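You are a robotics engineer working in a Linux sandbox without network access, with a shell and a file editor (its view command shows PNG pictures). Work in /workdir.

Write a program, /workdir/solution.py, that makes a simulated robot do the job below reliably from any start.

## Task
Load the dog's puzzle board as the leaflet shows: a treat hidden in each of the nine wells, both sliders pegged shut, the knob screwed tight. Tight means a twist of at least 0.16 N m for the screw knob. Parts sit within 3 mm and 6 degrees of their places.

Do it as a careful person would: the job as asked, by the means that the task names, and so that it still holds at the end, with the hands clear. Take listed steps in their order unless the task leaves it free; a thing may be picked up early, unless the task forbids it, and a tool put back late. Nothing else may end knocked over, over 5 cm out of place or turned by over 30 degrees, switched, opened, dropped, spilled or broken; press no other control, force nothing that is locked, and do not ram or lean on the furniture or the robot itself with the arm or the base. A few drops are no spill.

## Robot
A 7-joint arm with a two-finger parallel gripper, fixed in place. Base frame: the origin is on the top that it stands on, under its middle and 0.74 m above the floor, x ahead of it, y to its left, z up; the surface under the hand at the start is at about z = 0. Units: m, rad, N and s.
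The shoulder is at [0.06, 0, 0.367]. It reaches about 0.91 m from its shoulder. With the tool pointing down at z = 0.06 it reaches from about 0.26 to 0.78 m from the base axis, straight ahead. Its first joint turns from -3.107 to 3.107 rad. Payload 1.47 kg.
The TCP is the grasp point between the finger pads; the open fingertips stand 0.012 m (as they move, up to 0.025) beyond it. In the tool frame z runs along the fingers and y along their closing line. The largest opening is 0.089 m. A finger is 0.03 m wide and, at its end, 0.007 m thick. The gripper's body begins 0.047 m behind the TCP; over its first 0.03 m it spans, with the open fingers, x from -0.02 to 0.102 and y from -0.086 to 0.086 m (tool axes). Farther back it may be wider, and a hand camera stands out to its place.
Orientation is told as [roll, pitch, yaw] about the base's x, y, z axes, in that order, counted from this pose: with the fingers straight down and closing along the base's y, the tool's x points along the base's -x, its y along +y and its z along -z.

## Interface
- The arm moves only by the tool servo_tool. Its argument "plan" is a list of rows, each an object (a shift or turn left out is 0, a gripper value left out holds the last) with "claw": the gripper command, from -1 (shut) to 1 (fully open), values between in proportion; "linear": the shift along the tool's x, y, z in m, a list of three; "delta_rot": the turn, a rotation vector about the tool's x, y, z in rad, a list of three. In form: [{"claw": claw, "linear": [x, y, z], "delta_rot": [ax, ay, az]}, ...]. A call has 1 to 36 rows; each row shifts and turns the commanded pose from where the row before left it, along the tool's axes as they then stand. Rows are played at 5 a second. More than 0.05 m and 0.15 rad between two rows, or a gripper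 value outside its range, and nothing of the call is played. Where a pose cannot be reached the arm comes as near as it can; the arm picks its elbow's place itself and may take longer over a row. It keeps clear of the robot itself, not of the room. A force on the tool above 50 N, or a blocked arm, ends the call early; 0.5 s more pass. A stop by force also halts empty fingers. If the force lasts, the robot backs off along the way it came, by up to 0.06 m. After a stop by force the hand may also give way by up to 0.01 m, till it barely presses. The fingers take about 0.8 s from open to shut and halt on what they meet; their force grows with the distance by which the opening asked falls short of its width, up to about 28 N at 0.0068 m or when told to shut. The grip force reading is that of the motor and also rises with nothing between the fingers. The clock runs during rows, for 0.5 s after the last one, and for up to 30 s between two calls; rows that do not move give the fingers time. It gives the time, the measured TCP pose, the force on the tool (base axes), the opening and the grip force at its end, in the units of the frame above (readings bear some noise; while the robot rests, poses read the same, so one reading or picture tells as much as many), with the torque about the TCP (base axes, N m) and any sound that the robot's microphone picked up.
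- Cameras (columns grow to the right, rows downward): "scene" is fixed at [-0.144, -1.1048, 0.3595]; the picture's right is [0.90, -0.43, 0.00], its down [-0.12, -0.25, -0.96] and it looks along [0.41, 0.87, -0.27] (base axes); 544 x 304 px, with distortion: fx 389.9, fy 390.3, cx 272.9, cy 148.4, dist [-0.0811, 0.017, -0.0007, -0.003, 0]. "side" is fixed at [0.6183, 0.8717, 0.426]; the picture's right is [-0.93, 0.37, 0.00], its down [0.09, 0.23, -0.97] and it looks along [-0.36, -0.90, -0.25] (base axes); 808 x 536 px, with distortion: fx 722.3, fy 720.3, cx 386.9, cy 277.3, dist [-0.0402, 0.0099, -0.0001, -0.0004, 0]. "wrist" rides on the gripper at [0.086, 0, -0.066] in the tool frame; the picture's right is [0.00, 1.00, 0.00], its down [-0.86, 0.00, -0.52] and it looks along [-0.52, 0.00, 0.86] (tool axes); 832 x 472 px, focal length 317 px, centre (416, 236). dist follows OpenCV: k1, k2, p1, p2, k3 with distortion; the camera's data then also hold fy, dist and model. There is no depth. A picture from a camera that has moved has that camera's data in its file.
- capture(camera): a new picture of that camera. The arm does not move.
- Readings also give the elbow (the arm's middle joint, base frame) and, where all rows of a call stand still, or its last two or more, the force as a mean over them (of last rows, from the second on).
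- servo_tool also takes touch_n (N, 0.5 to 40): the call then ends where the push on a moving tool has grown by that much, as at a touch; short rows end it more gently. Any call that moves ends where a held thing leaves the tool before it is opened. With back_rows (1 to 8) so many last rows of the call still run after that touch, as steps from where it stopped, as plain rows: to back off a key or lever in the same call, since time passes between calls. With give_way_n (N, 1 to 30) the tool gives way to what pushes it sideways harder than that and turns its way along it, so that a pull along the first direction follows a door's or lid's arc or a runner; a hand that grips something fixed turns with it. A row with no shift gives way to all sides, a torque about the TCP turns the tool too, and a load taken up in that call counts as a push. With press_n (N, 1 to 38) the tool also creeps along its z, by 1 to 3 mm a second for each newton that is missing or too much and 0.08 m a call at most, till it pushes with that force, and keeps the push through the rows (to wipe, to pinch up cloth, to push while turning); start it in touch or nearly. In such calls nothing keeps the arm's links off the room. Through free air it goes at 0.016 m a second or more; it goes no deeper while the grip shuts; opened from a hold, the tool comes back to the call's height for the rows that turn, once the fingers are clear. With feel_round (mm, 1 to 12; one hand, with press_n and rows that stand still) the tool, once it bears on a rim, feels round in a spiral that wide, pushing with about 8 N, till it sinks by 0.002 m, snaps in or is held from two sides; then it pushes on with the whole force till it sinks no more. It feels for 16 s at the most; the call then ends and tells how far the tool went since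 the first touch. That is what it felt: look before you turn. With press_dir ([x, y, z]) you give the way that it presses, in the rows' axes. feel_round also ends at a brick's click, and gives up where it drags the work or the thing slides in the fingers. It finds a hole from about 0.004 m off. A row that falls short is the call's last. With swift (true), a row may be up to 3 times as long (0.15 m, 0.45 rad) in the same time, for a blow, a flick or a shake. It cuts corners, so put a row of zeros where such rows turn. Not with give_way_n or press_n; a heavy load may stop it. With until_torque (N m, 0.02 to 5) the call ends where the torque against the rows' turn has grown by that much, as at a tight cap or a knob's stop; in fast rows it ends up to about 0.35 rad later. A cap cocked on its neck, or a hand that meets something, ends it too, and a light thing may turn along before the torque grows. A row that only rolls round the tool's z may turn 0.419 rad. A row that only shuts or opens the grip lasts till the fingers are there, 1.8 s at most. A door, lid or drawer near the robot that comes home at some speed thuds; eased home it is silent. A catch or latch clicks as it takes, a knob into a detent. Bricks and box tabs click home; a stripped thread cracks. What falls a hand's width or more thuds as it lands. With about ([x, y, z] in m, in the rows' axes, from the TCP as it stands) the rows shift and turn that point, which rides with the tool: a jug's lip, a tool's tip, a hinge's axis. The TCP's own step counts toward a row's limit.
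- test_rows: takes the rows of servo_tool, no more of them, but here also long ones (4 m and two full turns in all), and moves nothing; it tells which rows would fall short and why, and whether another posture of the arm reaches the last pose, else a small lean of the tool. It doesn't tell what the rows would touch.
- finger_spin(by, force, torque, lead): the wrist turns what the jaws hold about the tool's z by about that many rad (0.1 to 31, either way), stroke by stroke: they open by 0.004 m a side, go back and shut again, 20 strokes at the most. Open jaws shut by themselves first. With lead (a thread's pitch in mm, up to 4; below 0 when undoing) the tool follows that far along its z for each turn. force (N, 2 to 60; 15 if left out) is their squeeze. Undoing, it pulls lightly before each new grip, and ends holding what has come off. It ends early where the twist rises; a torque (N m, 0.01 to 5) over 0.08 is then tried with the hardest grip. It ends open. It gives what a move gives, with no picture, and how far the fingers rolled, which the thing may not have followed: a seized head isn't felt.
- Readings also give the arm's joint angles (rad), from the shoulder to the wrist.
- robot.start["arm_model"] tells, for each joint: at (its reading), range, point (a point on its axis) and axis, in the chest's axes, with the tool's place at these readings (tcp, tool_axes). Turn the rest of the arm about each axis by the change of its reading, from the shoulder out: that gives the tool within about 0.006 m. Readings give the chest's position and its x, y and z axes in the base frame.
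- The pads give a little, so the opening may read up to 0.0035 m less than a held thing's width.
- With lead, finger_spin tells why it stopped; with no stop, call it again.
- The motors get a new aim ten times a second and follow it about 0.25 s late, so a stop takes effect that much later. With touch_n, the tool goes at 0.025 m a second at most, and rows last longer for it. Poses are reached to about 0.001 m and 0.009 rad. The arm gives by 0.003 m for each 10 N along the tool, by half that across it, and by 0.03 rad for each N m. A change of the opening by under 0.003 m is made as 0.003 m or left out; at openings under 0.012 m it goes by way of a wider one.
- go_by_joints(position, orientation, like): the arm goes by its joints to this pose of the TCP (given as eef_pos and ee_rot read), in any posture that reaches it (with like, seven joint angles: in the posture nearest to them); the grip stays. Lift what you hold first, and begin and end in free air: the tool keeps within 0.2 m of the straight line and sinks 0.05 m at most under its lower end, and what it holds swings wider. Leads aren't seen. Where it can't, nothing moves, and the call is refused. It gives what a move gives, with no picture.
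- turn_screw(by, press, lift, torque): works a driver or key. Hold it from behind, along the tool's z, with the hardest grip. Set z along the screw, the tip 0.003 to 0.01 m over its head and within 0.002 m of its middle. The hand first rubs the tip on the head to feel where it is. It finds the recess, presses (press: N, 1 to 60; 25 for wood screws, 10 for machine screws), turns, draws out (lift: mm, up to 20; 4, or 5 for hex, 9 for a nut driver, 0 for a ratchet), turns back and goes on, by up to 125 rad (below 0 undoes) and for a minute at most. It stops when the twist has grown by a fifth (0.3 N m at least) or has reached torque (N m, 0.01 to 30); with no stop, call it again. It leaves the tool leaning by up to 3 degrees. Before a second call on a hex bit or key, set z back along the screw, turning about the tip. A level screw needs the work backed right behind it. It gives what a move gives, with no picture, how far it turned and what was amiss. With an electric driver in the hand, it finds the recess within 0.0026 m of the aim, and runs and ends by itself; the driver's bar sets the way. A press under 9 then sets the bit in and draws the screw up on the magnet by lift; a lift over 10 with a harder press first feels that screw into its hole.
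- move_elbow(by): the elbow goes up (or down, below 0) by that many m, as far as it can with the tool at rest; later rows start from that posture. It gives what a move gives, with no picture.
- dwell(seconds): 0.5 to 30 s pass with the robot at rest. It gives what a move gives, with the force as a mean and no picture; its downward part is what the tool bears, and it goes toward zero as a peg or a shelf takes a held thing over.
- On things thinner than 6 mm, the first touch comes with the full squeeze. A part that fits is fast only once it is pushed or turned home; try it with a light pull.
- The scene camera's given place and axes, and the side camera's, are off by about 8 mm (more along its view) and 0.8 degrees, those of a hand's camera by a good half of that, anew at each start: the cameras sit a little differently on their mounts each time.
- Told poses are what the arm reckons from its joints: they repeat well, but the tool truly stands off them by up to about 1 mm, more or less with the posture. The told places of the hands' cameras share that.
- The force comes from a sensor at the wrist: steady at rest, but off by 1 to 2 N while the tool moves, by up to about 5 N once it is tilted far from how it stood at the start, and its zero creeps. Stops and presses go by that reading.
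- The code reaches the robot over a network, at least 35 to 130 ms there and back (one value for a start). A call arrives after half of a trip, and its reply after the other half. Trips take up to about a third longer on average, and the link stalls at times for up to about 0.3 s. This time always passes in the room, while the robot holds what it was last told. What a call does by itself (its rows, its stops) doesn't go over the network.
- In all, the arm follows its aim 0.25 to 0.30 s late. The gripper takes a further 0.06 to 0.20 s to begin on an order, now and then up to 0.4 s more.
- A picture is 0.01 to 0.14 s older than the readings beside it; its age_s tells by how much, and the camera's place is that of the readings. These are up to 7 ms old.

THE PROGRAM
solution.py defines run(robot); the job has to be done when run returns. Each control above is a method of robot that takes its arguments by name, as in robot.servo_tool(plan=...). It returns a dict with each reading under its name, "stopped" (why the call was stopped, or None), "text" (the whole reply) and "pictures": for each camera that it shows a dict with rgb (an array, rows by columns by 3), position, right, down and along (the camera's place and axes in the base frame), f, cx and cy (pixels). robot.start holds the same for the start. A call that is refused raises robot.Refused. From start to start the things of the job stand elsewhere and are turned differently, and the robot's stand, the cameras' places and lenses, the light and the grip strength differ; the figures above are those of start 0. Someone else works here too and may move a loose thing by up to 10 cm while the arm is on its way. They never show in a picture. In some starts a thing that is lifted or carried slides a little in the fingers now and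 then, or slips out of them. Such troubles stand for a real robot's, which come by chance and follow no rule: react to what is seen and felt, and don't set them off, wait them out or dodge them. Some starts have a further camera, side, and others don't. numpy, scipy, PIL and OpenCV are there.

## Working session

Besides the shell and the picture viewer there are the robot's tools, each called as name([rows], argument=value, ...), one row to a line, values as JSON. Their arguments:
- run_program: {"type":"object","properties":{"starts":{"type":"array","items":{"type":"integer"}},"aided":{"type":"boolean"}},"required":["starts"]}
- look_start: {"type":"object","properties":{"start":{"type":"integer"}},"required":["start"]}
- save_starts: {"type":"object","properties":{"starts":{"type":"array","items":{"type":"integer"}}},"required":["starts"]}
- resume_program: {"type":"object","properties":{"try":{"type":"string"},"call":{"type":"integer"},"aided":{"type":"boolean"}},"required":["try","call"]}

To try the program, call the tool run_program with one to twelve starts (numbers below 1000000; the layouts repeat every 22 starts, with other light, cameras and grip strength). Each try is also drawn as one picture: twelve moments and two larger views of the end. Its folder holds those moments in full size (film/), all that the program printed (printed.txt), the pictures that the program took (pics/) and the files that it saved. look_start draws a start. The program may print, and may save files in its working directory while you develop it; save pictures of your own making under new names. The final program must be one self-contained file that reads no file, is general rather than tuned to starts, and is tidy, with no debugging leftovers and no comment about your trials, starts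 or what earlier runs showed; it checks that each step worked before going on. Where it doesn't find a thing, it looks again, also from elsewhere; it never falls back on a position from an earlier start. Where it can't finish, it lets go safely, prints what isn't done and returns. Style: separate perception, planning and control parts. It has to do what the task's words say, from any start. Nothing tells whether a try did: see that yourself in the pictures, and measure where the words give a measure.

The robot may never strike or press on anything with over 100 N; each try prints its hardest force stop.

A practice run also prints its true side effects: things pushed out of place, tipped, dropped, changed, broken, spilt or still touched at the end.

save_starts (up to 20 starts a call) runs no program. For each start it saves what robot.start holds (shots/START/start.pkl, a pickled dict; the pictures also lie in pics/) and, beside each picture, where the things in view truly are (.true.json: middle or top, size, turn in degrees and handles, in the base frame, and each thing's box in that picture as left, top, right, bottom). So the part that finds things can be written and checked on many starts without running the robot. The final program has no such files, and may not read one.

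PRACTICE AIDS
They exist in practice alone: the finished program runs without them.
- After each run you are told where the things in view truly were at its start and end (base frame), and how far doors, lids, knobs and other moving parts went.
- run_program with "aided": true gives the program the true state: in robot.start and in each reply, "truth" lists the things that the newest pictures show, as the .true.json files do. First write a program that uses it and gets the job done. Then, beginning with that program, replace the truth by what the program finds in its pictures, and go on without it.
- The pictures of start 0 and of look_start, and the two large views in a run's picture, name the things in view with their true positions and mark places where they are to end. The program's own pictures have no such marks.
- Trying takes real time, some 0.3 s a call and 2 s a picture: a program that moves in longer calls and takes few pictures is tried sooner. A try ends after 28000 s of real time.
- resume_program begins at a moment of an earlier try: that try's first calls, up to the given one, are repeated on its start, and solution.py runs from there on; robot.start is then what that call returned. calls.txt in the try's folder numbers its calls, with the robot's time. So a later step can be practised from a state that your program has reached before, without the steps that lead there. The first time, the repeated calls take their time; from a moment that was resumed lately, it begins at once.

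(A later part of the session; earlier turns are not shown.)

```bash
cd /workdir && cat src/e_parts.py src/f_scene.py
```

```text
# =============================================================================
# Perception: the loose parts
# =============================================================================

def colour_of(view, kind):
    """The pixels that have this kind's colour, with the holes in their patches filled."""
    if kind not in view.masks:
        table = view.tinted((190, 235), (0.13, 0.42))
        hue, sat, val = ([np.median(c[table]) for c in (view.hue, view.sat, view.val)] if table.sum() > 3000
                         else (211, 0.29, np.percentile(view.val, 60)))
        if kind is BLOCK:
            mask = view.tinted((205, 240), (0.3, 1)) & ((view.sat - sat) / 0.13 + (view.hue - hue) / 8 > 1.2)
        elif kind is KNOB:
            mask = (view.sat < 0.15) & (view.val < 0.85 * val) | (view.sat < 0.4) & (view.val < 0.36 * val)
            mask &= ~view.fingers
        elif kind is TREAT:
            mask = view.tinted((5, 25), (0.3, 0.66), 50) | view.tinted((3, 25), (0.42, 0.78), 18) & (view.val <= 50)
        else:
            mask = view.tinted(*{CUP: ((-14, 9), (0.48, 1)), BAR: ((16, 29.5), (0.54, 1), 70),
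                                 PEG: ((37.5, 64), (0.42, 1), 45), SLIDER: ((95, 165), (0.2, 1), 25)}[kind])
        contours, _ = cv2.findContours(grown(grown(mask, -1), 1).astype(np.uint8), cv2.RETR_EXTERNAL, cv2.CHAIN_APPROX_SIMPLE)
        view.masks[kind] = cv2.drawContours(np.zeros(view.shape, np.uint8), contours, -1, 1, cv2.FILLED) > 0
    return view.masks[kind]


def part_edges(view, kind, pose, reach, hidden):
    """Looks for the step from the part's colour to its surroundings along its outline and its bore."""
    points, normals = view.outline(kind.at(pose))
    rim = np.zeros(len(points), bool)
    if kind.bore:
        circle = apply(pose, ring(kind.bore, kind.height if pose[2, 2] > 0 else 0.0, 48))
        along = view.project(np.roll(circle, -1, 0)) - view.project(np.roll(circle, 1, 0))
        inward = unit(np.c_[along[:, 1], -along[:, 0]])
        inward *= np.sign(((view.project(circle).mean(0) - view.project(circle)) * inward).sum(1))[:, None]
        points, normals, rim = np.vstack([points, circle]), np.vstack([normals, inward]), np.r_[rim, np.ones(48, bool)]
    pixels = view.project(points)
    seen = view.inside(pixels, reach + 2) & ~view.lookup(hidden, pixels) & ~view.lookup(hidden, pixels + 2 * normals)
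    points, pixels, normals, rim = points[seen], pixels[seen], normals[seen], rim[seen]
    offsets = np.arange(-reach - 2.5, reach + 2.6, 0.5)
    colours = np.stack([view.profiles(view.smooth[..., c], pixels, normals, offsets) for c in range(3)])
    step = np.linalg.norm(colours[..., 2:-6] - colours[..., 6:-2], axis=0)
    member = view.profiles(colour_of(view, kind).astype(np.float32), pixels, normals, offsets)
    leaves = (member[:, :-8] - member[:, 8:] > 0.3) | rim[:, None]
    offset, strength = peak(step, offsets[4:-4], np.where(leaves, 1.0, 0.3 if reach <= 2 else 0.0))
    good = strength > 10
    return Edges(view, apply(inverse(pose), points[good]), (pixels + normals * offset[:, None])[good], normals[good],
                 int(seen.sum()))


def fit_part(sights, kind, pose, frame, spread, reaches):
    """A part's pose moved onto its edges, and the share of its visible outline that agrees.

    sights are (view, hidden pixels) pairs; spread tells how far the part may shift along and turn about frame's axes.
    """
    local, total = inverse(frame) @ pose, np.zeros(6)
    for reach in reaches:
        found = [part_edges(view, kind, frame @ motion(total) @ local, reach, hidden) for view, hidden in sights]
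        count = sum(len(edges.points) for edges in found)
        if count < 8:
            return pose, 0.0
        noise = max(1, reach / 2) * max(1, np.sqrt(count / 40))
        total = robust_fit(lambda x: np.concatenate([e.residuals(frame @ motion(x) @ local) for e in found]) / noise,
                           total, max(0.6, reach / 3) / noise, spread, 3)
    pose = frame @ motion(total) @ local
    return pose, sum(edges.support(pose, 1.3) for edges in found) / sum(edges.sought for edges in found)


def fit_resting(view, kind, pose, hidden):
    return fit_part([(view, hidden)], kind, pose, shift(*pose[:3, 3]), (0.02, 0.02, 1e-6, 1e-6, 1e-6, 0.3), (6, 3, 2))


def fit_held(view, kind, held):
    """A held part's pose in the tool's frame from where it was last, or None if it isn't seen there."""
    frame = view.tool @ shift(z=tip_reach(view.opening) - 0.006)
    pose, sights = view.tool @ held, [(view, view.fingers)]
    firm, agreement = fit_part(sights, kind, pose, frame, (0.001, 0.0006, 0.0004, 0.002, 0.004, 0.03), (6, 3, 2))
    if agreement < 0.5 or norm((firm - pose)[:3, 3]) > 0.0022:
        slid, better = fit_part(sights, kind, pose, frame, (0.002, 0.0006, 0.005, 0.005, 0.1, 0.1), (20, 12, 6, 3, 2))
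        print('   slid?', round(agreement, 2), round(better, 2))  #DBG
        if better > agreement - 0.05:
            firm, agreement = slid, better
    print('   held', kind.name, round(agreement, 2), view.tool[:3, :3].T @ (firm - pose)[:3, 3] * 1e3, np.degrees(rotvec(inverse(pose) @ firm)))  #DBG
    return inverse(view.tool) @ firm if agreement > 0.5 else None


def coverage(view, kind, pose, hidden):
    """How much of a part at this pose would be in sight, and how much of that has its colour."""
    stencil, low = view.stencil(kind.at(pose))
    shown = crop((~hidden).astype(np.uint8), low, stencil.shape[::-1]) & stencil
    coloured = grown(crop(colour_of(view, kind).astype(np.uint8), low, stencil.shape[::-1]), 1) & shown
    return shown.sum() / stencil.sum(), coloured.sum() / max(shown.sum(), 1)


def match_part(view, kind, evidence, pixel, floor):
    """The upright pose near a pixel whose silhouette gathers the most evidence."""
    def put(rest, pixel):
        middle = apply(rest, (0, 0, kind.height / 2))
        return shift(*(view.on_plane(pixel, floor + middle[2]) - middle)) @ rest

    def slide(rest, pixel, share):
        stencil, low = view.stencil(kind.at(put(rest, pixel)))
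        size = np.array(stencil.shape[::-1])
        play = np.ceil(size * share).astype(int) + 2
        scores = cv2.matchTemplate(crop(evidence, low - play, size + 2 * play), stencil.astype(np.float32), cv2.TM_CCORR)
        pull = np.hypot(*np.meshgrid(*(np.arange(-p, p + 1) for p in play)))
        _, score, _, at = cv2.minMaxLoc(scores - 0.3 * pull)
        return score, rest, pixel + at - play

    yaws = np.arange(0, kind.period, np.pi / 20) if kind.period else [0.0]
    for share in (0.6, 0.2):
        _, rest, pixel = max((slide(turn(z=yaw), pixel, share) for yaw in yaws), key=lambda match: match[0])
    return put(rest, slide(rest, pixel, 0.1)[2])


def other_colours(view, kind):
    """The pixels of bright parts of other kinds, which may stand in front of one of this kind."""
    others = [colour_of(view, other) for other in (CUP, BLOCK, SLIDER, PEG) if other is not kind]
    return np.any(others, axis=0) & ~colour_of(view, kind)


def find_parts(view, kind, hidden, floor_at):
    """Poses of the upright parts of a kind in a view. floor_at(pixel, kind) gives the height of what is under one."""
    left, found = colour_of(view, kind) & ~hidden, []
    hidden = hidden | other_colours(view, kind)
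    evidence = np.where(left, 1.0, np.where(hidden, -0.05, -1.0)).astype(np.float32)
    count, labels, stats, _ = cv2.connectedComponentsWithStats(left.astype(np.uint8))
    for label in 1 + np.flatnonzero(stats[1:, cv2.CC_STAT_AREA] > 30):
        patch = labels == label
        for _ in range(3):
            depth = cv2.distanceTransform(patch.astype(np.uint8), cv2.DIST_L2, 3)
            pixel = np.array(cv2.minMaxLoc(depth)[3], float)
            floor = floor_at(pixel, kind)
            area = view.stencil(kind.at(shift(*view.on_plane(pixel, floor))))[0].sum()
            if not 0.25 * area < patch.sum() < 4 * area:
                break
            pose, agreement = fit_resting(view, kind, match_part(view, kind, evidence, pixel, floor), hidden)
            shown, coloured = coverage(view, kind, pose, hidden)
            covered = view.silhouette(kind.at(pose), 2)
            if shown > 0.55 and coloured > 0.62 and agreement > 0.6 and all(gap(pose, p) > 0.014 for p in found):
                found.append(pose)
                evidence[covered] = -0.05
            patch = grown(grown(patch & ~covered, -2), 2)
            if not patch.any():
                break
    return found


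def holds_treat(view, board, seat, hidden):
    """Whether a treat is seen down in its well, with nothing of it out on the rim."""
    def within(radius, low, high):
        return view.silhouette([apply(board @ shift(seat.x, seat.y), lathe((radius, low), (radius, high)))])

    top = seat.floor + TREAT.height
    well = within(WELL_RADIUS, seat.rim, max(seat.rim, top)) & within(WELL_RADIUS, seat.floor, top)
    treat = colour_of(view, TREAT) & ~hidden
    inside, outside = (treat & well).sum(), (treat & within(0.026, seat.rim, seat.rim + 0.016) & ~grown(well, 2)).sum()
    face = within(TREAT.widths[0] / 2, top, top).sum()
    print('   well', round(inside / max(face, 1), 2), round(outside / max(face, 1), 2))  #DBG
    return inside > 0.5 * face > 0 and outside < 0.12 * inside


def holds_part(view, board, seat, hidden):
    """Whether a part is seen in its seat, by what stands out of the board."""
    sunk = min(seat.rim, BOARD_TOP) - seat.floor
    hulls = [np.c_[hull[:, :2], np.maximum(hull[:, 2], min(sunk, hull[:, 2].max()))] for hull in seat.kind.hulls]
    home, shown = board @ seat.home(), replace(seat.kind, hulls=hulls)
    view.masks[shown] = colour_of(view, seat.kind)
    pose, agreement = fit_part([(view, hidden)], shown, home, home, (0.003, 0.003, 1e-6, 1e-6, 1e-6, 0.1), (6, 3, 2))
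    in_sight, coloured = coverage(view, shown, pose, hidden)
    turned = abs(yaw_of(inverse(home) @ pose)) if seat.keyed else 0.0
    print('   seat', seat.name, np.round([agreement, in_sight, coloured, gap(pose, home) * 1e3, np.degrees(turned)], 2))  #DBG
    return agreement > 0.5 and in_sight > 0.4 and coloured > 0.7 and gap(pose, home) < 0.0026 and turned < 0.09


# =============================================================================
# Perception: parts that lie anyhow
# =============================================================================

def patches(view, kind, hidden, floor_at):
    """The patches of a kind's colour that are of about a part's size, each with about where that part would be."""
    mask = grown(grown(colour_of(view, kind) & ~hidden, -2), 2)
    count, labels, stats, middles = cv2.connectedComponentsWithStats(mask.astype(np.uint8))
    for label in range(1, count):
        place = view.on_plane(middles[label], floor_at(middles[label], kind) + 0.01)
        area = view.stencil(kind.at(shift(*place)))[0].sum()
        if 0.25 * area < stats[label, cv2.CC_STAT_AREA] < 3.5 * area and norm(place - view.eye) < 0.7:
            yield labels == label, place


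def triangulate(views, masks):
    """The point nearest to the rays through the masks' middles."""
    rays = [unit(view.on_plane(np.argwhere(mask).mean(0)[::-1], 0) - view.eye) for view, mask in zip(views, masks)]
    across = [np.eye(3) - np.outer(ray, ray) for ray in rays]
    return np.linalg.lstsq(np.vstack(across), np.concatenate([a @ view.eye for a, view in zip(across, views)]), rcond=None)[0]


def orientations(kind):
    """Turns that come within some 15 degrees of every way in which a part may lie."""
    spins = np.arange(0, kind.period, np.pi / 8) if kind.period else [0.0]
    for tilt in np.radians(np.arange(0, 91 if kind in (TREAT, PEG, BAR, BLOCK) else 181, 22.5)):
        for heading in np.linspace(0, 2 * np.pi, 1 + int(15 * np.sin(tilt)), endpoint=False):
            for spin in spins:
                yield turn(z=heading) @ turn(y=tilt) @ turn(z=spin - heading)


def most_upright(kind, pose, views):
    """Of the poses that look alike, the one to reckon with; a round part gets its y axis level."""
    middle = shift(z=kind.height / 2)
    flips = [np.eye(4)] + [turn(x=np.pi)] * (kind in (TREAT, PEG, BAR, BLOCK))
    flips += [turn(*axis) for axis in np.pi / 2 * np.vstack([np.eye(3)[:2], -np.eye(3)[:2]])] * (kind is TREAT)
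    pose = max((pose @ middle @ flip @ inverse(middle) for flip in flips),
               key=lambda p: p[2, 2] * 0.01 + (sum(bone_shown(view, p) for view in views) if kind is BLOCK else 0))
    return pose if kind.period else pose @ turn(z=np.arctan2(pose[2, 1], pose[2, 0]))


def bone_shown(view, pose):
    """Above zero where a block's top shows its white bone, below where it is plain, 0 where it faces away."""
    shaft = apply(pose, np.linspace((-0.015, 0, BLOCK.height), (0.015, 0, BLOCK.height), 9))
    pixels = view.project(shaft)
    if unit(view.eye - shaft[4]) @ pose[:3, 2] < 0.25:
        return 0.0
    seen = view.inside(pixels) & ~view.lookup(view.fingers, pixels)
    return float((seen * np.where(view.lookup(view.sat, pixels) < 0.25, 1, -1)).mean())


def fit_stray(kind, sights, masks, ground):
    """The pose of a part that lies anyhow on these obstacles, from its patches in several views, or None."""
    views = [view for view, _ in sights]
    centre, middle = triangulate(views, masks), shift(z=-kind.height * (0.35 if kind in (SLIDER, CUP) else 0.5))
    evidence = [np.where(mask, 1.0, np.where(hidden, -0.05, -1.0)).astype(np.float32) for mask, (_, hidden) in zip(masks, sights)]

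    def overlap(pose):
        stencils = [view.stencil(kind.at(pose)) for view in views]
        return sum((crop(e, low, stencil.shape[::-1]) * stencil).sum() for e, (stencil, low) in zip(evidence, stencils))

    def refine(pose):
        pose, agreement = fit_part(sights, kind, pose, shift(*centre), (0.01,) * 3 + (0.3,) * 3, (14, 10, 6, 3, 2))
        pose = most_upright(kind, pose, views)
        share = overlap(pose) / sum(mask.sum() for mask in masks)
        return pose, agreement, share

    def score(fit):
        pose, agreement, share = fit
        clear = min(o.distance(apply(pose, kind.corners)).min() for o in ground)
        return agreement + share - 100 * max(0, -clear - 0.002) - 30 * np.clip(clear - 0.002, 0, 0.005)

    trials = sorted((shift(*centre) @ rest @ middle for rest in orientations(kind)), key=overlap, reverse=True)
    fits = [refine(pose) for pose in trials[:14]]
    if kind is KNOB:
        knurl = shift(z=KNOB.pinches[0][1])
        fits += [refine(pose @ knurl @ turn(x=np.pi) @ inverse(knurl)) for pose, _, _ in fits[:4]]
    pose, agreement, share = best = max(fits, key=score)
    print('   stray', kind.name, pose[:3, 3], 'tilt', round(np.degrees(tilt_of(pose))), np.round([agreement, share, score(best)], 2))  #DBG
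    if agreement < 0.45 or share < 0.5:
        return None
    return levelled(pose, pose[2, 3]) if tilt_of(pose) < 0.06 else pose


# =============================================================================
# Perception: what is known about the table
# =============================================================================

class Scene:
    def __init__(self):
        self.board = self.leaflet = self.wall = self.table = None
        self.loose = []
        self.filled = []
        self.last_seen = {}  # for each kind, where one of them went missing
        self.overviews = []

    def parts(self, kind):
        return [thing for thing in self.loose if thing.kind is kind]

    def forget(self, thing):
        self.loose.remove(thing)
        self.last_seen[thing.kind] = thing.pose[:3, 3]

    def obstacles(self, but=None, carved=False):
        found = [TABLE, ROBOT_PLATE, ROBOT_FOOT, ROBOT_COLUMN]
        if self.board is not None:
            found += [CarvedBoard(self.board) if carved and body is BOARD_SLAB else body.at(self.board) for body in BOARD_BODY]
        found += [] if self.leaflet is None else [LEAFLET_BODY.at(self.leaflet)]
        found += [] if self.wall is None else [self.wall]
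        found += [body.at(self.board @ seat.home()) for seat in self.filled for body in seat.kind.bodies]
        return found + [body.at(t.pose) for t in self.loose if t is not but for body in t.kind.bodies]

    def map_room(self, views):
        self.overviews = views
        self.leaflet = find_leaflet(views, self.board)
        self.table, border = find_table(views)
        self.wall = find_wall(self.table, border, self.board)

    def table_points(self, spacing, inset):
        """A grid of points on the table, so far inside its edges."""
        grid = cuboid(np.arange(*WORK_AREA[0], spacing), np.arange(*WORK_AREA[1], spacing), (0.0,))
        return grid[polygon_distance(grid[:, :2], self.table) < -inset]

    def bare_points(self, room):
        """Points of the table with that much bare top round them."""
        points = self.table_points(0.03, room)
        discs = points[:, None] + np.vstack([ring(room, 0, 16), ring(room / 2, 0, 8)])
        bare = np.zeros(discs.shape[:2], bool)
        for view in self.overviews:
            pixels = view.project(discs)
            bare |= view.inside(pixels) & view.lookup(is_table(view), pixels)
        low = [o for o in self.obstacles() if o is not TABLE]
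        return points[bare.all(1) & (np.min([o.distance(points + (0, 0, 0.01)) for o in low], axis=0) > room)]

    def fixtures(self, view):
        """The pixels that the robot and the leaflet cover."""
        hulls = [body.corners() for body in (ROBOT_PLATE, ROBOT_FOOT, ROBOT_COLUMN)]
        if self.leaflet is not None:
            hulls.append(LEAFLET_BODY.at(self.leaflet).corners())
        return view.fingers | view.silhouette(hulls, 2)

    def covers(self, view, board, but=None):
        """The pixels that the parts on the board cover."""
        seats = [seat for seat in self.filled if seat.kind is not TREAT and seat is not but]
        return view.silhouette([hull for seat in seats for hull in seat.kind.at(board @ seat.home())], 4)

    def track_board(self, view, hidden):
        """The board as this view has it, or None; a shift of the board is taken over."""
        hidden = hidden | self.fixtures(view)
        if board_edges(view, self.board, 2, hidden).sought < 90 and is_wood(view).mean() < 0.08:
            return None
        board = find_board(view, self.board, lambda pose: hidden | self.covers(view, pose))
        if board is not None:
            self.board = levelled(board)
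        return board

    def shows_filled(self, view, board, seat):
        if seat.kind is TREAT:
            return holds_treat(view, board, seat, view.fingers)
        above = [s for s in self.filled if s.floor + s.kind.height > seat.floor + 0.013 and s.kind is not seat.kind]
        hulls = [hull for s in above for hull in s.kind.at(board @ s.home())]
        hulls += [rail.at(board).corners() for rail in RAILS if seat.kind is SLIDER]
        return holds_part(view, board, seat, view.fingers | view.silhouette(hulls, 2) & ~colour_of(view, seat.kind))

    def floor_finder(self, view):
        """A function that tells the height of what is under a part at a pixel: the board, the tray or the table."""
        table = is_table(view)

        def floor_at(pixel, kind):
            if BOARD_SLAB.at(self.board).distance(view.on_plane(pixel, BOARD_TOP + 0.005)) < 0.006:
                return BOARD_TOP
            around = view.project(view.on_plane(pixel, 0.01) + ring(0.022, 0.0))
            return TRAY_FLOOR if kind is TREAT and view.lookup(table, around).mean() < 0.5 else 0.0

        return floor_at

    def explained(self, view, things):
        """The pixels that the fixtures, the parts in their seats and these things account for."""
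        hulls = [hull for thing in things for hull in thing.kind.at(thing.pose)]
        hulls += [apply(self.board @ seat.home(), lathe((WELL_RADIUS, 0), (WELL_RADIUS, TREAT.height)))
                  for seat in self.filled if seat.kind is TREAT]
        return self.fixtures(view) | self.covers(view, self.board) | view.silhouette(hulls, 3)

    def unexplained(self, view, kind, known):
        """The patches of a kind's colour over the table that none of the known things accounts for."""
        return [(mask, place) for mask, place in patches(view, kind, self.explained(view, known), self.floor_finder(view))
                if polygon_distance(place[None, :2], self.table) < 0.02]

    def notice(self, view, hidden):
        """Brings the things that stand on the table up to date: adds, moves and forgets them."""
        hidden = hidden | self.fixtures(view)
        for thing in [thing for thing in self.loose if thing.stray]:
            shown, coloured = coverage(view, thing.kind, thing.pose, hidden)
            if shown > 0.7 and coloured < 0.2:
                self.forget(thing)
            elif shown > 0.3 and coloured > 0.55:
                thing.seen_in = view
            hidden = hidden | view.silhouette(thing.kind.at(thing.pose), 4)
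        hidden = hidden | self.covers(view, self.board) | view.silhouette([BOARD_SLAB.at(self.board).corners()], 1)
        floor_at = self.floor_finder(view)
        for kind in KINDS:
            found = [pose for pose in find_parts(view, kind, hidden, floor_at) if self.plausible(view, kind, pose)]
            poses = list(found)
            for thing in [thing for thing in self.parts(kind) if not thing.stray]:
                shown, coloured = coverage(view, kind, thing.pose, hidden)
                distances = [gap(pose, thing.pose) for pose in poses]
                if min(distances, default=1) < 0.016:
                    pose = poses.pop(int(np.argmin(distances)))
                    change = wrap(yaw_of(pose) - yaw_of(thing.pose), kind.period) if kind.period else 0.0
                    thing.pose, thing.seen_in = flat_pose(*pose[:3, 3], yaw_of(thing.pose) + change), view
                    thing.sightings += 1
                elif shown > 0.7 and coloured < 0.3 or any(gap(pose, thing.pose) < 0.016 for pose in found):
                    self.forget(thing)
            least_shown = 0.95 if kind is KNOB else 0.0
            self.loose += [Thing(kind, pose, view) for pose in poses if coverage(view, kind, pose, hidden)[0] > least_shown]
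            hidden = hidden | view.silhouette([hull for t in self.parts(kind) for hull in kind.at(t.pose)], 2)

    def plausible(self, view, kind, pose):
        """Whether a find is near enough and on the table; the knob, dark as any shadow, needs table round it."""
        if polygon_distance(pose[None, :2, 3], self.table) > 0.02 or norm(pose[:3, 3] - view.eye) > 0.7:
            return False
        if kind is KNOB:
            around = view.project(apply(pose, ring(0.03, 0.0)))
            return (view.lookup(is_table(view) & ~view.fingers, around) & view.inside(around)).mean() > 0.4
        return pose[2, 3] < BOARD_TOP and (kind is not BLOCK or bone_shown(view, pose) > -0.7)
```

```bash
cd /workdir && cat src/g_plan.py src/h_control.py
```

```text
# =============================================================================
# Planning: reach, clearance, viewpoints and routes
# =============================================================================

MAX_SWIVEL = 2.5
ELBOW_SWING = -0.1  # the third joint's angle at which the folded arm keeps best clear of itself
STROKE_STEPS = 6  # of HEADINGS, in one stroke on the knob


def hand_pose(position, heading, lean=0.0, roll=0.0):
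    """The tool pointing down with its camera toward heading; a lean above zero swings the fingers that way."""
    return shift(*position) @ turn(z=heading) @ turn(x=np.pi + roll) @ turn(y=lean)


def hand_angles(poses):
    """The heading, lean and roll of hand_pose."""
    return (np.arctan2(poses[..., 0, 1], -poses[..., 1, 1]), np.arctan2(poses[..., 2, 0], -poses[..., 2, 2]),
            -np.arcsin(np.clip(poses[..., 2, 1], -1, 1)))


def polar(positions):
    """Distance and direction from the arm's first axis."""
    dx, dy = positions[..., 0] - SHOULDER[0], positions[..., 1] - SHOULDER[1]
    return np.hypot(dx, dy), np.arctan2(dy, dx)


def from_polar(radius, azimuth, z):
    return np.array([SHOULDER[0] + radius * np.cos(azimuth), SHOULDER[1] + radius * np.sin(azimuth), z])


def swivel(poses):
    """How far the last joint is turned from the middle of its range, where the camera looks toward the robot."""
    return wrap(hand_angles(poses)[0] - polar(poses[..., :3, 3])[1])


def raised(pose, by):
    return shift(z=by) @ pose


def arm_chain(poses):
    """The wrist's two points and the elbow for each tool pose, with the elbow up."""
    axis = poses[:, :3, 2]
    flange = poses[:, :3, 3] - 0.2467 * axis
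    outward = unit((flange - SHOULDER) * (1, 1, 0))
    wrist = flange - 0.076 * unit(outward - axis * (outward * axis).sum(1, keepdims=True))
    span = np.linalg.norm(wrist - SHOULDER, axis=1, keepdims=True)
    along = np.clip((0.298 ** 2 - 0.351 ** 2 + span ** 2) / (2 * span), -0.298, 0.298)
    toward = unit(wrist - SHOULDER)
    elbow = SHOULDER + toward * along + np.cross(toward, np.cross(UP, outward)) * np.sqrt(0.298 ** 2 - along ** 2)
    return flange, wrist, elbow


def reach_strain(poses):
    """0 where the arm stands easily, rising to 1 where it is about fully folded or stretched."""
    span = np.linalg.norm(arm_chain(poses)[1] - SHOULDER, axis=1)
    return np.maximum(0, np.maximum((0.150 - span) / 0.047, (span - 0.612) / 0.032))


def wrist_bend(poses):
    """The angle of the sixth joint. Near zero, the arm has to swing its elbow far to turn the hand a little."""
    flange, wrist, elbow = arm_chain(poses)
    outward = unit((flange - SHOULDER) * (1, 1, 0))
    forearm, hand = (np.arctan2((way * outward).sum(1), -way[:, 2]) for way in (wrist - elbow, poses[:, :3, 2]))
    return forearm - 0.2225 - hand


class Joints:
    """The arm's joints, from the robot's own model of them."""

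    def __init__(self, start):
        model, chest = start["arm_model"], np.array(start["chest position"])
        self.at, self.limits = np.array(model["at"]), np.array(model["range"]).T
        self.points, self.axes = model["point"] + chest, unit(np.array(model["axis"]))
        self.tool = shift(*(model["tcp"] + chest))
        self.tool[:3, :3] = Rotation.from_matrix(np.transpose(model["tool_axes"])).as_matrix()

    def forward(self, angles):
        """The tool's pose and the Jacobian."""
        pose, points, axes = np.eye(4), [], []
        for point, axis, change in zip(self.points, self.axes, angles - self.at):
            points.append(apply(pose, point))
            axes.append(pose[:3, :3] @ axis)
            pose = pose @ shift(*point) @ turn(*(axis * change)) @ shift(*-point)
        pose = pose @ self.tool
        return pose, np.vstack([np.cross(axes, pose[:3, 3] - points).T, np.transpose(axes)])

    def miss(self, angles, goal):
        pose = self.forward(angles)[0]
        return np.r_[(goal - pose)[:3, 3], rotvec(goal @ inverse(pose))]

    def swung(self, angles, by):
        """Angles with the third joint turned by that much, on the way to which the tool stays put; else None."""
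        goal, others = self.forward(angles)[0], np.arange(7) != 2
        new = angles + by * ~others
        for _ in range(15):
            jac = self.forward(new)[1][:, others]
            step = jac.T @ np.linalg.solve(jac @ jac.T + 1e-5 * np.eye(6), self.miss(new, goal))
            new[others] += step * min(1, 0.3 / (np.abs(step).max() + 1e-9))
        halfway = self.miss((angles + new) / 2, goal)
        steady = norm(self.miss(new, goal)) < 0.0005 and norm(halfway[:3]) < 0.003 and norm(halfway[3:]) < 0.02
        return new if steady and (self.limits[0] < new).all() and (new < self.limits[1]).all() else None


def hand_balls(opening):
    """The hand as balls (x, y, z, radius) in the tool frame; the fingers' corners are bare points."""
    inner, tip = opening / 2, tip_reach(opening)
    balls = [(0.09, 0, -0.074, 0.025), (0.06, 0, -0.105, 0.014), (-0.043, 0, -0.105, 0.029),
             (0, 0, -0.068, 0.025), (0, 0, -0.15, 0.047), (0, 0, -0.2, 0.05)]
    for s in (-1, 1):
        for x in np.linspace(-0.015, 0.015, 5):
            balls += [(x, s * (inner + y), tip - z, 0) for y, z in ((0, 0), (0.007, 0), (0.0105, 0.014), (0.0105, 0.026))]
        balls += [(x, s * (inner + 0.011), tip - 0.044, 0.013) for x in (-0.008, 0.008)]
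        balls += [(0, s * (inner + 0.028), tip - 0.074, 0.018), (0, s * 0.035, -0.068, 0.025),
                  (0, s * 0.022, -0.105, 0.04)]
    return np.array(balls, float)


def clearances(poses, balls, obstacles):
    """For each obstacle and tool pose, the gap to the nearest part of the hand, its load or the forearm."""
    flange, wrist, elbow = arm_chain(poses)
    links = np.stack([flange, wrist] + [wrist + (elbow - wrist) * s for s in (0.2, 0.4, 0.6, 0.8, 1)], axis=1)
    hand = balls[:, :3] @ poses[:, :3, :3].transpose(0, 2, 1) + poses[:, None, :3, 3]
    gaps = []
    for obstacle in obstacles:
        nearest = (obstacle.distance(hand) - balls[:, 3]).min(1)
        if obstacle.top > 0.15 and obstacle is not ROBOT_COLUMN:
            nearest = np.minimum(nearest, obstacle.distance(links).min(1) - 0.06)
        gaps.append(nearest)
    return np.array(gaps)


def near(obstacles, poses, within=0.2):
    """Leaves out the low obstacles that are far from all these tool poses."""
    return [o for o in obstacles if o.top > 0.09 or o.distance(poses[:, :3, 3]).min() < within]


def pose_cost(poses, balls, obstacles, least_gap):
    """How awkward each tool pose is; infinite where it is out of reach or too near to something."""
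    gaps = clearances(poses, balls, near(obstacles, poses))
    strain = reach_strain(poses)
    turned = np.abs(swivel(poses))
    sideways = np.abs((np.cross(unit((poses[:, :3, 3] - SHOULDER) * (1, 1, 0)), poses[:, :3, 2]))[:, 2])
    cost = 3 * np.exp(-np.maximum(gaps, 0) / 0.004).max(0) + 2 * strain + 0.15 * turned ** 2 + 6 * sideways ** 2
    cost += 15 * np.clip(0.2 - wrist_bend(poses), 0, 0.3)
    return np.where((gaps.min(0) > least_gap) & (strain < 1) & (turned < MAX_SWIVEL), cost, np.inf)


def viewpoints(target, distance, balls, obstacles, wish):
    """Tool poses whose camera is aimed at the target, the best first. wish adds a cost to each pose."""
    poses, costs = [], []
    for heading, lean in itertools.product(HEADINGS, (-0.3, -0.15, 0.0, 0.2, 0.4, 0.55)):
        pose = hand_pose((0, 0, 0), heading, lean)
        pose = shift(*(target - apply(pose @ CAMERA_MOUNT, (0, 0, distance)))) @ pose
        poses.append(pose)
        costs.append(1.0 * (0.3 - lean) ** 2 + wish(pose))
    costs = costs + pose_cost(np.array(poses), balls, obstacles, 0.02)
    return [poses[i] for i in np.argsort(costs) if np.isfinite(costs[i])]


def even_shares(rows):
    return np.linspace(0, 1, max(1, int(np.ceil(rows))) + 1)[1:]


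def gentle_shares(rows):
    """The share of a way that is done after each row, with half steps at the start and the stop."""
    shares = even_shares(rows)
    return shares if rows < 0.4 else np.r_[shares - shares[0] / 2, 1.0]


def straight(start, goal, step=0.04, spin=0.12, shares=gentle_shares):
    """Poses along a straight line, one for each row."""
    way, change = goal[:3, 3] - start[:3, 3], rotvec(inverse(start) @ goal)
    return [shift(*(way * s)) @ start @ turn(*(change * s)) for s in shares(max(norm(way) / step, norm(change) / spin))]


def sweep(start, goal, bow, timing):
    """Poses from start to goal. bow 0 is a straight line, 1 an arc about the robot, more a wider one."""
    (r0, a0), (r1, a1) = polar(start[:3, 3]), polar(goal[:3, 3])
    first, last = (np.r_[swivel(p), hand_angles(p)[1:]] for p in (start, goal))

    def at(s):
        line = start[:3, 3] + (goal[:3, 3] - start[:3, 3]) * s
        arc = from_polar(r0 + (r1 - r0) * s + 0.3 * max(bow - 1, 0) * s * (1 - s), a0 + (a1 - a0) * s, line[2])
        position = arc if bow else line
        turned, lean, roll = first + (last - first) * np.clip((s - timing[0]) / (timing[1] - timing[0]), 0, 1)
        return hand_pose(position, polar(position)[1] + turned, lean, roll)

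    fine = np.linspace(0, 1, 21)
    probes = [at(s) for s in fine]
    steps = [inverse(a) @ b for a, b in zip(probes, probes[1:])]
    effort = np.r_[0, np.cumsum([max(norm(d[:3, 3]) / 0.042, norm(rotvec(d)) / 0.13, 1e-6) for d in steps])]
    return [at(s) for s in np.interp(gentle_shares(effort[-1]) * effort[-1], effort, fine)]


def routes(start, goal, balls, obstacles):
    """Clear ways between two tool poses as lists of row poses; roomy ones first, and of those the low and short."""
    ends = np.array([start, goal])
    room = clearances(ends, balls, obstacles).min(1) - 0.0015
    easy = max(0.3, reach_strain(ends).max() + 0.1)
    low, high = sorted(ends[:, 2, 3])
    heights = [low, high] + [high + more for more in (0.02, 0.04, 0.07, 0.11, 0.17, 0.25) if high + more < 0.46]

    def clear(poses, strain, margin):
        poses = np.array(poses)
        poses = np.concatenate([poses, (poses[1:] + poses[:-1]) / 2])
        gaps = clearances(poses, balls, obstacles).min(1)
        return reach_strain(poses).max() <= strain and (gaps > np.minimum(margin, room)).all()

    def lifted(pose, height, limits):
        rise = max(0, height - pose[2, 3])
        tops = (raised(pose, rise), pose @ shift(z=rise / pose[2, 2]))
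        return next((top for top in tops if clear([pose] + straight(pose, top, 0.02), *limits)), None)

    for limits, height in itertools.product(((easy, 0.014), (1.0, 0.014), (1.0, 0.005)), heights):
        a, b = (lifted(end, height, limits) for end in ends)
        if a is None or b is None:
            continue
        for bow, timing in itertools.product((0, 1, 2), ((0, 1), (0, 0.4), (0.6, 1))):
            way = (straight(start, a) if height > start[2, 3] else []) + sweep(a, b, bow, timing)
            way += straight(b, goal) if height > goal[2, 3] else []
            if clear([start] + way, *limits):
                yield way


def legs(way):
    """A way in pieces, in each of which the arm goes only so far round its base."""
    origin = polar(way[0][:3, 3])[1]
    return [list(leg) for _, leg in itertools.groupby(way, lambda pose: abs(polar(pose[:3, 3])[1] - origin) // 0.7)]


def stroke(start, press):
    """Poses that turn the knob on by one stroke, following its thread down and pressing by that much more."""
    angles = np.linspace(0, STROKE_STEPS * HEADINGS[1], 31)[1:]
    depths = THREAD_PITCH * angles / (2 * np.pi) + press * np.minimum(1, angles / 0.2)
    return [start @ shift(z=depth) @ turn(z=angle) for angle, depth in zip(angles, depths)]


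def probes(seat):
    """Small shifts and turns of a part with which to feel for its opening, the likeliest first."""
    offsets = np.vstack([np.zeros((1, 3)), ring(0.0011, 0, 6)[[0, 3, 1, 4, 2, 5]], ring(0.0022, 0, 8)])
    return [flat_pose(*offset, yaw * seat.keyed) for offset, yaw in zip(offsets, itertools.cycle((0, 0.012, -0.012)))]


# =============================================================================
# Planning: grips
# =============================================================================

LEANS = (0.0, -0.15, 0.15, -0.3, 0.3, -0.45, 0.45, -0.55, 0.6)
LEAN_LIMITS = (-0.53, 1.05)
JAW_PLAY = 0.014
HOVER = 0.045


@dataclass(eq=False)
class Grip:
    """How to take a thing: the tool's pose on it, its width there, and the way back from there."""
    thing: Thing
    pose: np.ndarray
    width: float
    back: np.ndarray
    cost: float

    def tool(self, off=0.0):
        return shift(*(self.back * off)) @ self.thing.pose @ self.pose

    def has_room(self, obstacles):
        way = np.array([self.tool(off) for off in np.linspace(0, HOVER, 4)])
        return clearances(way, hand_balls(self.width + JAW_PLAY), obstacles).min() > 0


def grip_pose(kind, lean):
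    """The tool's pose in the frame of a part that it holds, with the camera toward x; None if too little is held."""
    tips = max(kind.tips, kind.lowest_tip + 0.015 * abs(np.sin(lean)))
    middle = (tips + kind.height) / 2
    if kind.height - tips < 0.005:
        return None
    return hand_pose((0, 0, middle), 0, lean) @ shift(z=(middle - tips) / np.cos(lean))


def grip_headings(kind):
    """For each width of a part, the indices into HEADINGS that close on it, with how far askew they are."""
    if len(kind.widths) == 1:
        return [(kind.widths[0], [(step, 0) for step in range(24)])]
    askew = (0, -1, 1) if kind is TREAT else (0,)
    return [(width, [((step + a) % 24, a) for step in (first, first + 12) for a in askew])
            for first, width in zip((0, 6), kind.widths) if width]


def squared(kind, grip):
    """A grip as it is once the closing jaws have turned the part square to them."""
    return grip if len(kind.widths) == 1 else turn(z=-wrap(np.arctan2(grip[1, 1], grip[0, 1]), np.pi / 2)) @ grip


def load_balls(kind, held):
    """A held part as points in the tool's frame."""
    points = []
    for body in kind.bodies:
        xs, ys = (np.linspace(-h, h, int(h / 0.005) + 2) for h in (body.half_x, body.half_y))
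        grid = cuboid(xs, ys, (body.bottom, body.top))
        if body.corner:
            grid[:, :2] *= np.minimum(1, body.corner / (np.linalg.norm(grid[:, :2], axis=1, keepdims=True) + 1e-9))
        points.append(apply(held, grid))
    return np.pad(np.vstack(points), ((0, 0), (0, 1)))


def release_height(seat, board, grip, width):
    """How low a part can be brought before the fingers would touch the board."""
    tool = board @ seat.entry(seat.floor) @ grip
    lifts = np.arange(0, 0.045, 0.0005)
    gaps = clearances(np.array([raised(tool, z) for z in lifts]), hand_balls(width + 0.008),
                      [body.at(board) for body in [BOARD_SLAB] + RAILS]).min(0)
    return seat.floor + lifts[np.argmax(gaps > 0.0014)]


def taking_costs(poses, width, obstacles):
    """For each tool pose the cost of gripping there, and the way back: straight up, else along the tool."""
    balls = hand_balls(width + JAW_PLAY)
    there = pose_cost(poses, balls, obstacles, 0.001)
    if not np.isfinite(there).any():
        return there, np.tile(UP, (len(poses), 1))
    upward = np.maximum(there, pose_cost(raised(poses, HOVER), balls, obstacles, 0.004))
    axial = np.maximum(there, pose_cost(poses @ shift(z=-HOVER), balls, obstacles, 0.004)) + 0.5
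    return np.minimum(upward, axial), np.where((upward <= axial)[:, None], UP, -poses[:, :3, 2])


def giving_costs(seat, board, grip, width, obstacles):
    """The cost of bringing a part into its seat, for each of HEADINGS as the part's turn there."""
    grips = np.array([turn(z=heading) @ grip for heading in HEADINGS])
    balls, z = hand_balls(width + 0.008), seat.floor
    if seat.kind is TREAT:
        z = RAIL_TOP + 0.002 - apply(grip, balls[:, :3])[:, 2].min()
    places = [shift(seat.x, seat.y + dy, z) for dy in {0.0, seat.slide}]
    costs = np.max([pose_cost(raised(board @ place @ grips, up), balls, obstacles, least_gap)
                    for place in places for up, least_gap in ((0, 0.001), (HOVER, 0.004))], axis=0)
    if seat.kind is KNOB:
        return np.max([np.roll(costs, step) for step in range(STROKE_STEPS + 1)], axis=0)
    return costs + (3 * grips[:, 1, 1] ** 2 if seat.slide else 0)


def grips_for(thing, seat, board, obstacles):
    """The grips that bring a thing to its seat without a new one, the best first.

    The knob is taken along its axis. A treat drops farther from a leaning hand, so that leans little if the seat allows.
    """
    kind, found, within_reach = thing.kind, [], False
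    for lean in LEANS[:1] if kind is KNOB else LEANS:
        if kind is TREAT and abs(lean) > 0.3 and within_reach:
            break
        tips = grip_pose(kind, lean)
        for width, headings in grip_headings(kind) if tips is not None else ():
            grip = tips @ shift(z=-tip_reach(width))
            poses = np.array([turn(z=HEADINGS[step]) @ grip for step, _ in headings])
            taking, backs = taking_costs(thing.pose @ poses, width, obstacles)
            if np.isfinite(taking).any() or kind is TREAT and not within_reach:
                giving = giving_costs(seat, board, grip, width, obstacles)
                within_reach |= giving.min() < 6
                for (step, askew), pose, cost, back in zip(headings, poses, taking, backs):
                    cost += min(giving[(step + more) % 24] for more in seat.turns())
                    found.append(Grip(thing, pose, width, back, cost + 2.5 * abs(lean) + 5 * width + 3 * abs(askew)))
    return sorted((grip for grip in found if np.isfinite(grip.cost)), key=lambda grip: grip.cost)


def best_turn(seat, board, held, width, obstacles):
    """The turn of a held part in its seat that suits the arm best, or None."""
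    costs = giving_costs(seat, board, inverse(held), width, obstacles)
    best = min(seat.turns(), key=lambda step: costs[step])
    return HEADINGS[best] if np.isfinite(costs[best]) else None


def standing_lean(kind, lean):
    """For a part held at this lean: the tool's lean that stands it upright, else on its side, and a cost."""
    options = [(np.inf, 0.0)]
    for rest, slack in ((0, kind.steady), (np.pi / 2, 0.3), (-np.pi / 2, 0.3)):
        wanted = wrap(lean - rest)
        possible = float(np.clip(wanted, *LEAN_LIMITS))
        if abs(wanted - possible) <= slack:
            options.append((7 * abs(rest) + 4 * abs(wanted - possible) + abs(possible), possible))
    return min(options)[::-1]


def standing_pose(kind, held):
    """The tool's pose, camera toward x, that sets a held part down at the origin."""
    tool = hand_pose((0, 0, 0), 0, standing_lean(kind, hand_angles(inverse(held))[1])[0])
    corners = apply(tool @ held, kind.corners)
    return shift(*-corners[:, :2].mean(0), -corners[:, 2].min()) @ tool


def regrips_for(thing, obstacles):
    """Grips on a thing that lies anyhow or in a corner, to set it down elsewhere and more upright; the best first."""
    kind, found = thing.kind, []
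    leans, pads = HEADINGS - np.pi, list(itertools.product((0, -0.005, 0.005, -0.01, 0.01), (0.009, 0.005, 0.0025)))
    choices = list(itertools.product(leans, kind.pinches, pads))
    prices = np.array([standing_lean(kind, lean)[1] + 20 * abs(u) + 100 * abs(x) + 0.004 / depth - 60 * z * (kind is BLOCK)
                       * np.cos(lean) + 150 * (z - 0.009) * (kind is TREAT) for lean, (u, z), (x, depth) in choices])
    for width, headings in grip_headings(kind):
        grips = np.array([hand_pose((u, 0, z), 0, lean) @ shift(x, 0, depth - tip_reach(width)) for lean, (u, z), (x, depth) in choices])
        corners = grips @ [[-0.015, 0.015], [0, 0], [tip_reach(width)] * 2, [1, 1]]
        usable = np.isfinite(prices) & (corners[:, 2].min(1) > (kind.bodies[0].top + 0.001 if len(kind.bodies) > 1 else -1))
        for step, askew in headings:
            poses = turn(z=HEADINGS[step]) @ grips
            _, lean, roll = hand_angles(thing.pose @ poses)
            keep = usable & (np.abs(roll) < 0.6) & (lean > LEAN_LIMITS[0] - 0.1) & (lean < LEAN_LIMITS[1] + 0.1)
            if keep.any():
                costs, backs = taking_costs(thing.pose @ poses[keep], width, obstacles)
                costs += (prices + np.abs(lean) + 4 * np.abs(roll))[keep] + 3 * abs(askew)
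                found += [Grip(thing, *grip) for grip in zip(poses[keep], itertools.repeat(width), backs, costs)]

    def can_stand(grip):
        tool = standing_pose(kind, inverse(grip.pose))
        return clearances(tool[None], hand_balls(grip.width + 0.01), [TABLE]).min() > 0.001

    ranked = sorted((grip for grip in found if np.isfinite(grip.cost)), key=lambda grip: grip.cost)
    return list(itertools.islice(filter(can_stand, ranked), 40))


def resting_places(points, tool, current, balls, obstacles):
    """Tool poses that set a part down on one of these points, the easiest first. tool does so at the origin."""
    poses = np.array([flat_pose(*point, polar(point)[1] + more) @ tool for point in points for more in (0, -0.7, 0.7)])
    radius, azimuth = polar(poses[:, :3, 3])
    costs = (pose_cost(raised(poses, 0.02), balls, obstacles, 0.012) + np.linalg.norm(poses[:, :3, 3] - current[:3, 3], axis=1)
             + 4 * np.abs(radius - 0.43 - 0.12 * tool[0, 2]) + np.maximum(0, np.abs(azimuth) - 1.8))
    return [poses[i] for i in np.argsort(costs) if np.isfinite(costs[i])]


# =============================================================================
# Control: the arm, the jaws and the hand's camera
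# =============================================================================

class Arm:
    """Turns poses into the robot's rows and keeps its latest readings."""

    def __init__(self, robot):
        self.robot = robot
        self.joints = Joints(robot.start)
        self.calibration = None
        self.bias = np.zeros(3)
        self.read(robot.start)

    def read(self, reply):
        self.reply = reply
        self.tool = shift(*(reply["eef_pos"] + self.bias))
        self.tool[:3, :3] = Rotation.from_euler("xyz", reply["ee_rot"]).as_matrix() @ np.diag([-1.0, 1.0, -1.0])
        self.opening = reply["opening"]
        self.force = np.array(reply["contact_force"], float)
        self.stopped = reply["stopped"]

    def rows(self, poses):
        steps = [inverse(a) @ b for a, b in zip([self.tool] + poses, poses)]
        return [{"linear": step[:3, 3].tolist(), "delta_rot": rotvec(step).tolist()} for step in steps]

    def can_follow(self, poses):
        stride = int(np.ceil(len(poses) / 36))
        return "every row is in reach" in self.robot.test_rows(plan=self.rows(poses[::-stride][::-1]))["text"]

    def follow(self, poses, opening=None, **options):
        """Plays the poses as rows. Tells whether the tool got to the last one unhindered."""
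        poses = [pose for a, b in zip([self.tool] + poses, poses) for pose in straight(a, b, 0.047, 0.143, even_shares)]
        for first in range(0, len(poses), 36):
            part = poses[first:first + 36]
            plan = self.rows(part)
            if opening is not None:
                plan[0]["claw"] = float(np.clip(2 * opening / FULL_OPENING - 1, -1, 1))
            self.read(self.robot.servo_tool(plan=plan, **options))
            error = inverse(part[-1]) @ self.tool
            if self.stopped or norm(error[:3, 3]) > 0.007 or norm(rotvec(error)) > 0.03:
                return False
        return True

    def line(self, goal, step=0.04, **options):
        return self.follow(straight(self.tool, goal, step), **options)

    def settle(self, goal):
        """Goes to a nearby pose and takes out what the joints' play leaves over."""
        self.line(goal, 0.02)
        for _ in range(2):
            if gap(goal, self.tool) > 0.0005:
                self.follow([goal])

    def jaws(self, opening):
        self.follow([self.tool], opening)

    def twist(self, poses, torque):
        """Turns what the jaws hold. Tells whether the torque rose by that much."""
        self.follow(poses, touch_n=15, until_torque=torque)
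        return "torque grew" in (self.stopped or "")

    def go_by_joints(self, goal, like):
        angles = Rotation.from_matrix(goal[:3, :3] @ np.diag([-1.0, 1.0, -1.0])).as_euler("xyz")
        self.read(self.robot.go_by_joints(position=goal[:3, 3].tolist(), orientation=angles.tolist(), like=list(like)))

    def centre_elbow(self):
        """Swings the elbow back from the side that it has drifted to, while the tool stays where it is."""
        place, last = self.tool, np.inf
        while not self.stopped:
            angles = np.array(self.reply["joint angles"])
            off = ELBOW_SWING - angles[2]
            if not 0.22 < abs(off) < last - 0.03:
                return
            likes = (self.joints.swung(angles, np.clip(off, -most, most)) for most in (0.8, 0.4, 0.2, 0.1))
            like, last = next((like for like in likes if like is not None), None), abs(off)
            if like is None:
                return
            self.go_by_joints(place, like.tolist())

    def contorted(self):
        return abs(self.reply["joint angles"][2] - ELBOW_SWING) > 1.0

    def change_posture(self, goal):
        """Goes to the goal by the joints, ending with the elbow up and the last joint near its middle."""
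        self.go_by_joints(goal, [polar(goal[:3, 3])[1], -0.3, 0.0, 2.2, 0.0, 1.0, -float(swivel(goal))])

    def look(self):
        """A picture of the hand's camera; the camera's pose is the steadier reading of the tool's, too."""
        reply = self.robot.capture(camera="wrist")
        self.opening = reply.get("opening", self.opening)
        view = View(reply["pictures"]["wrist"], self.opening, self.calibration)
        self.bias = view.tool[:3, 3] - self.reply["eef_pos"]
        self.tool = view.tool
        return view
```

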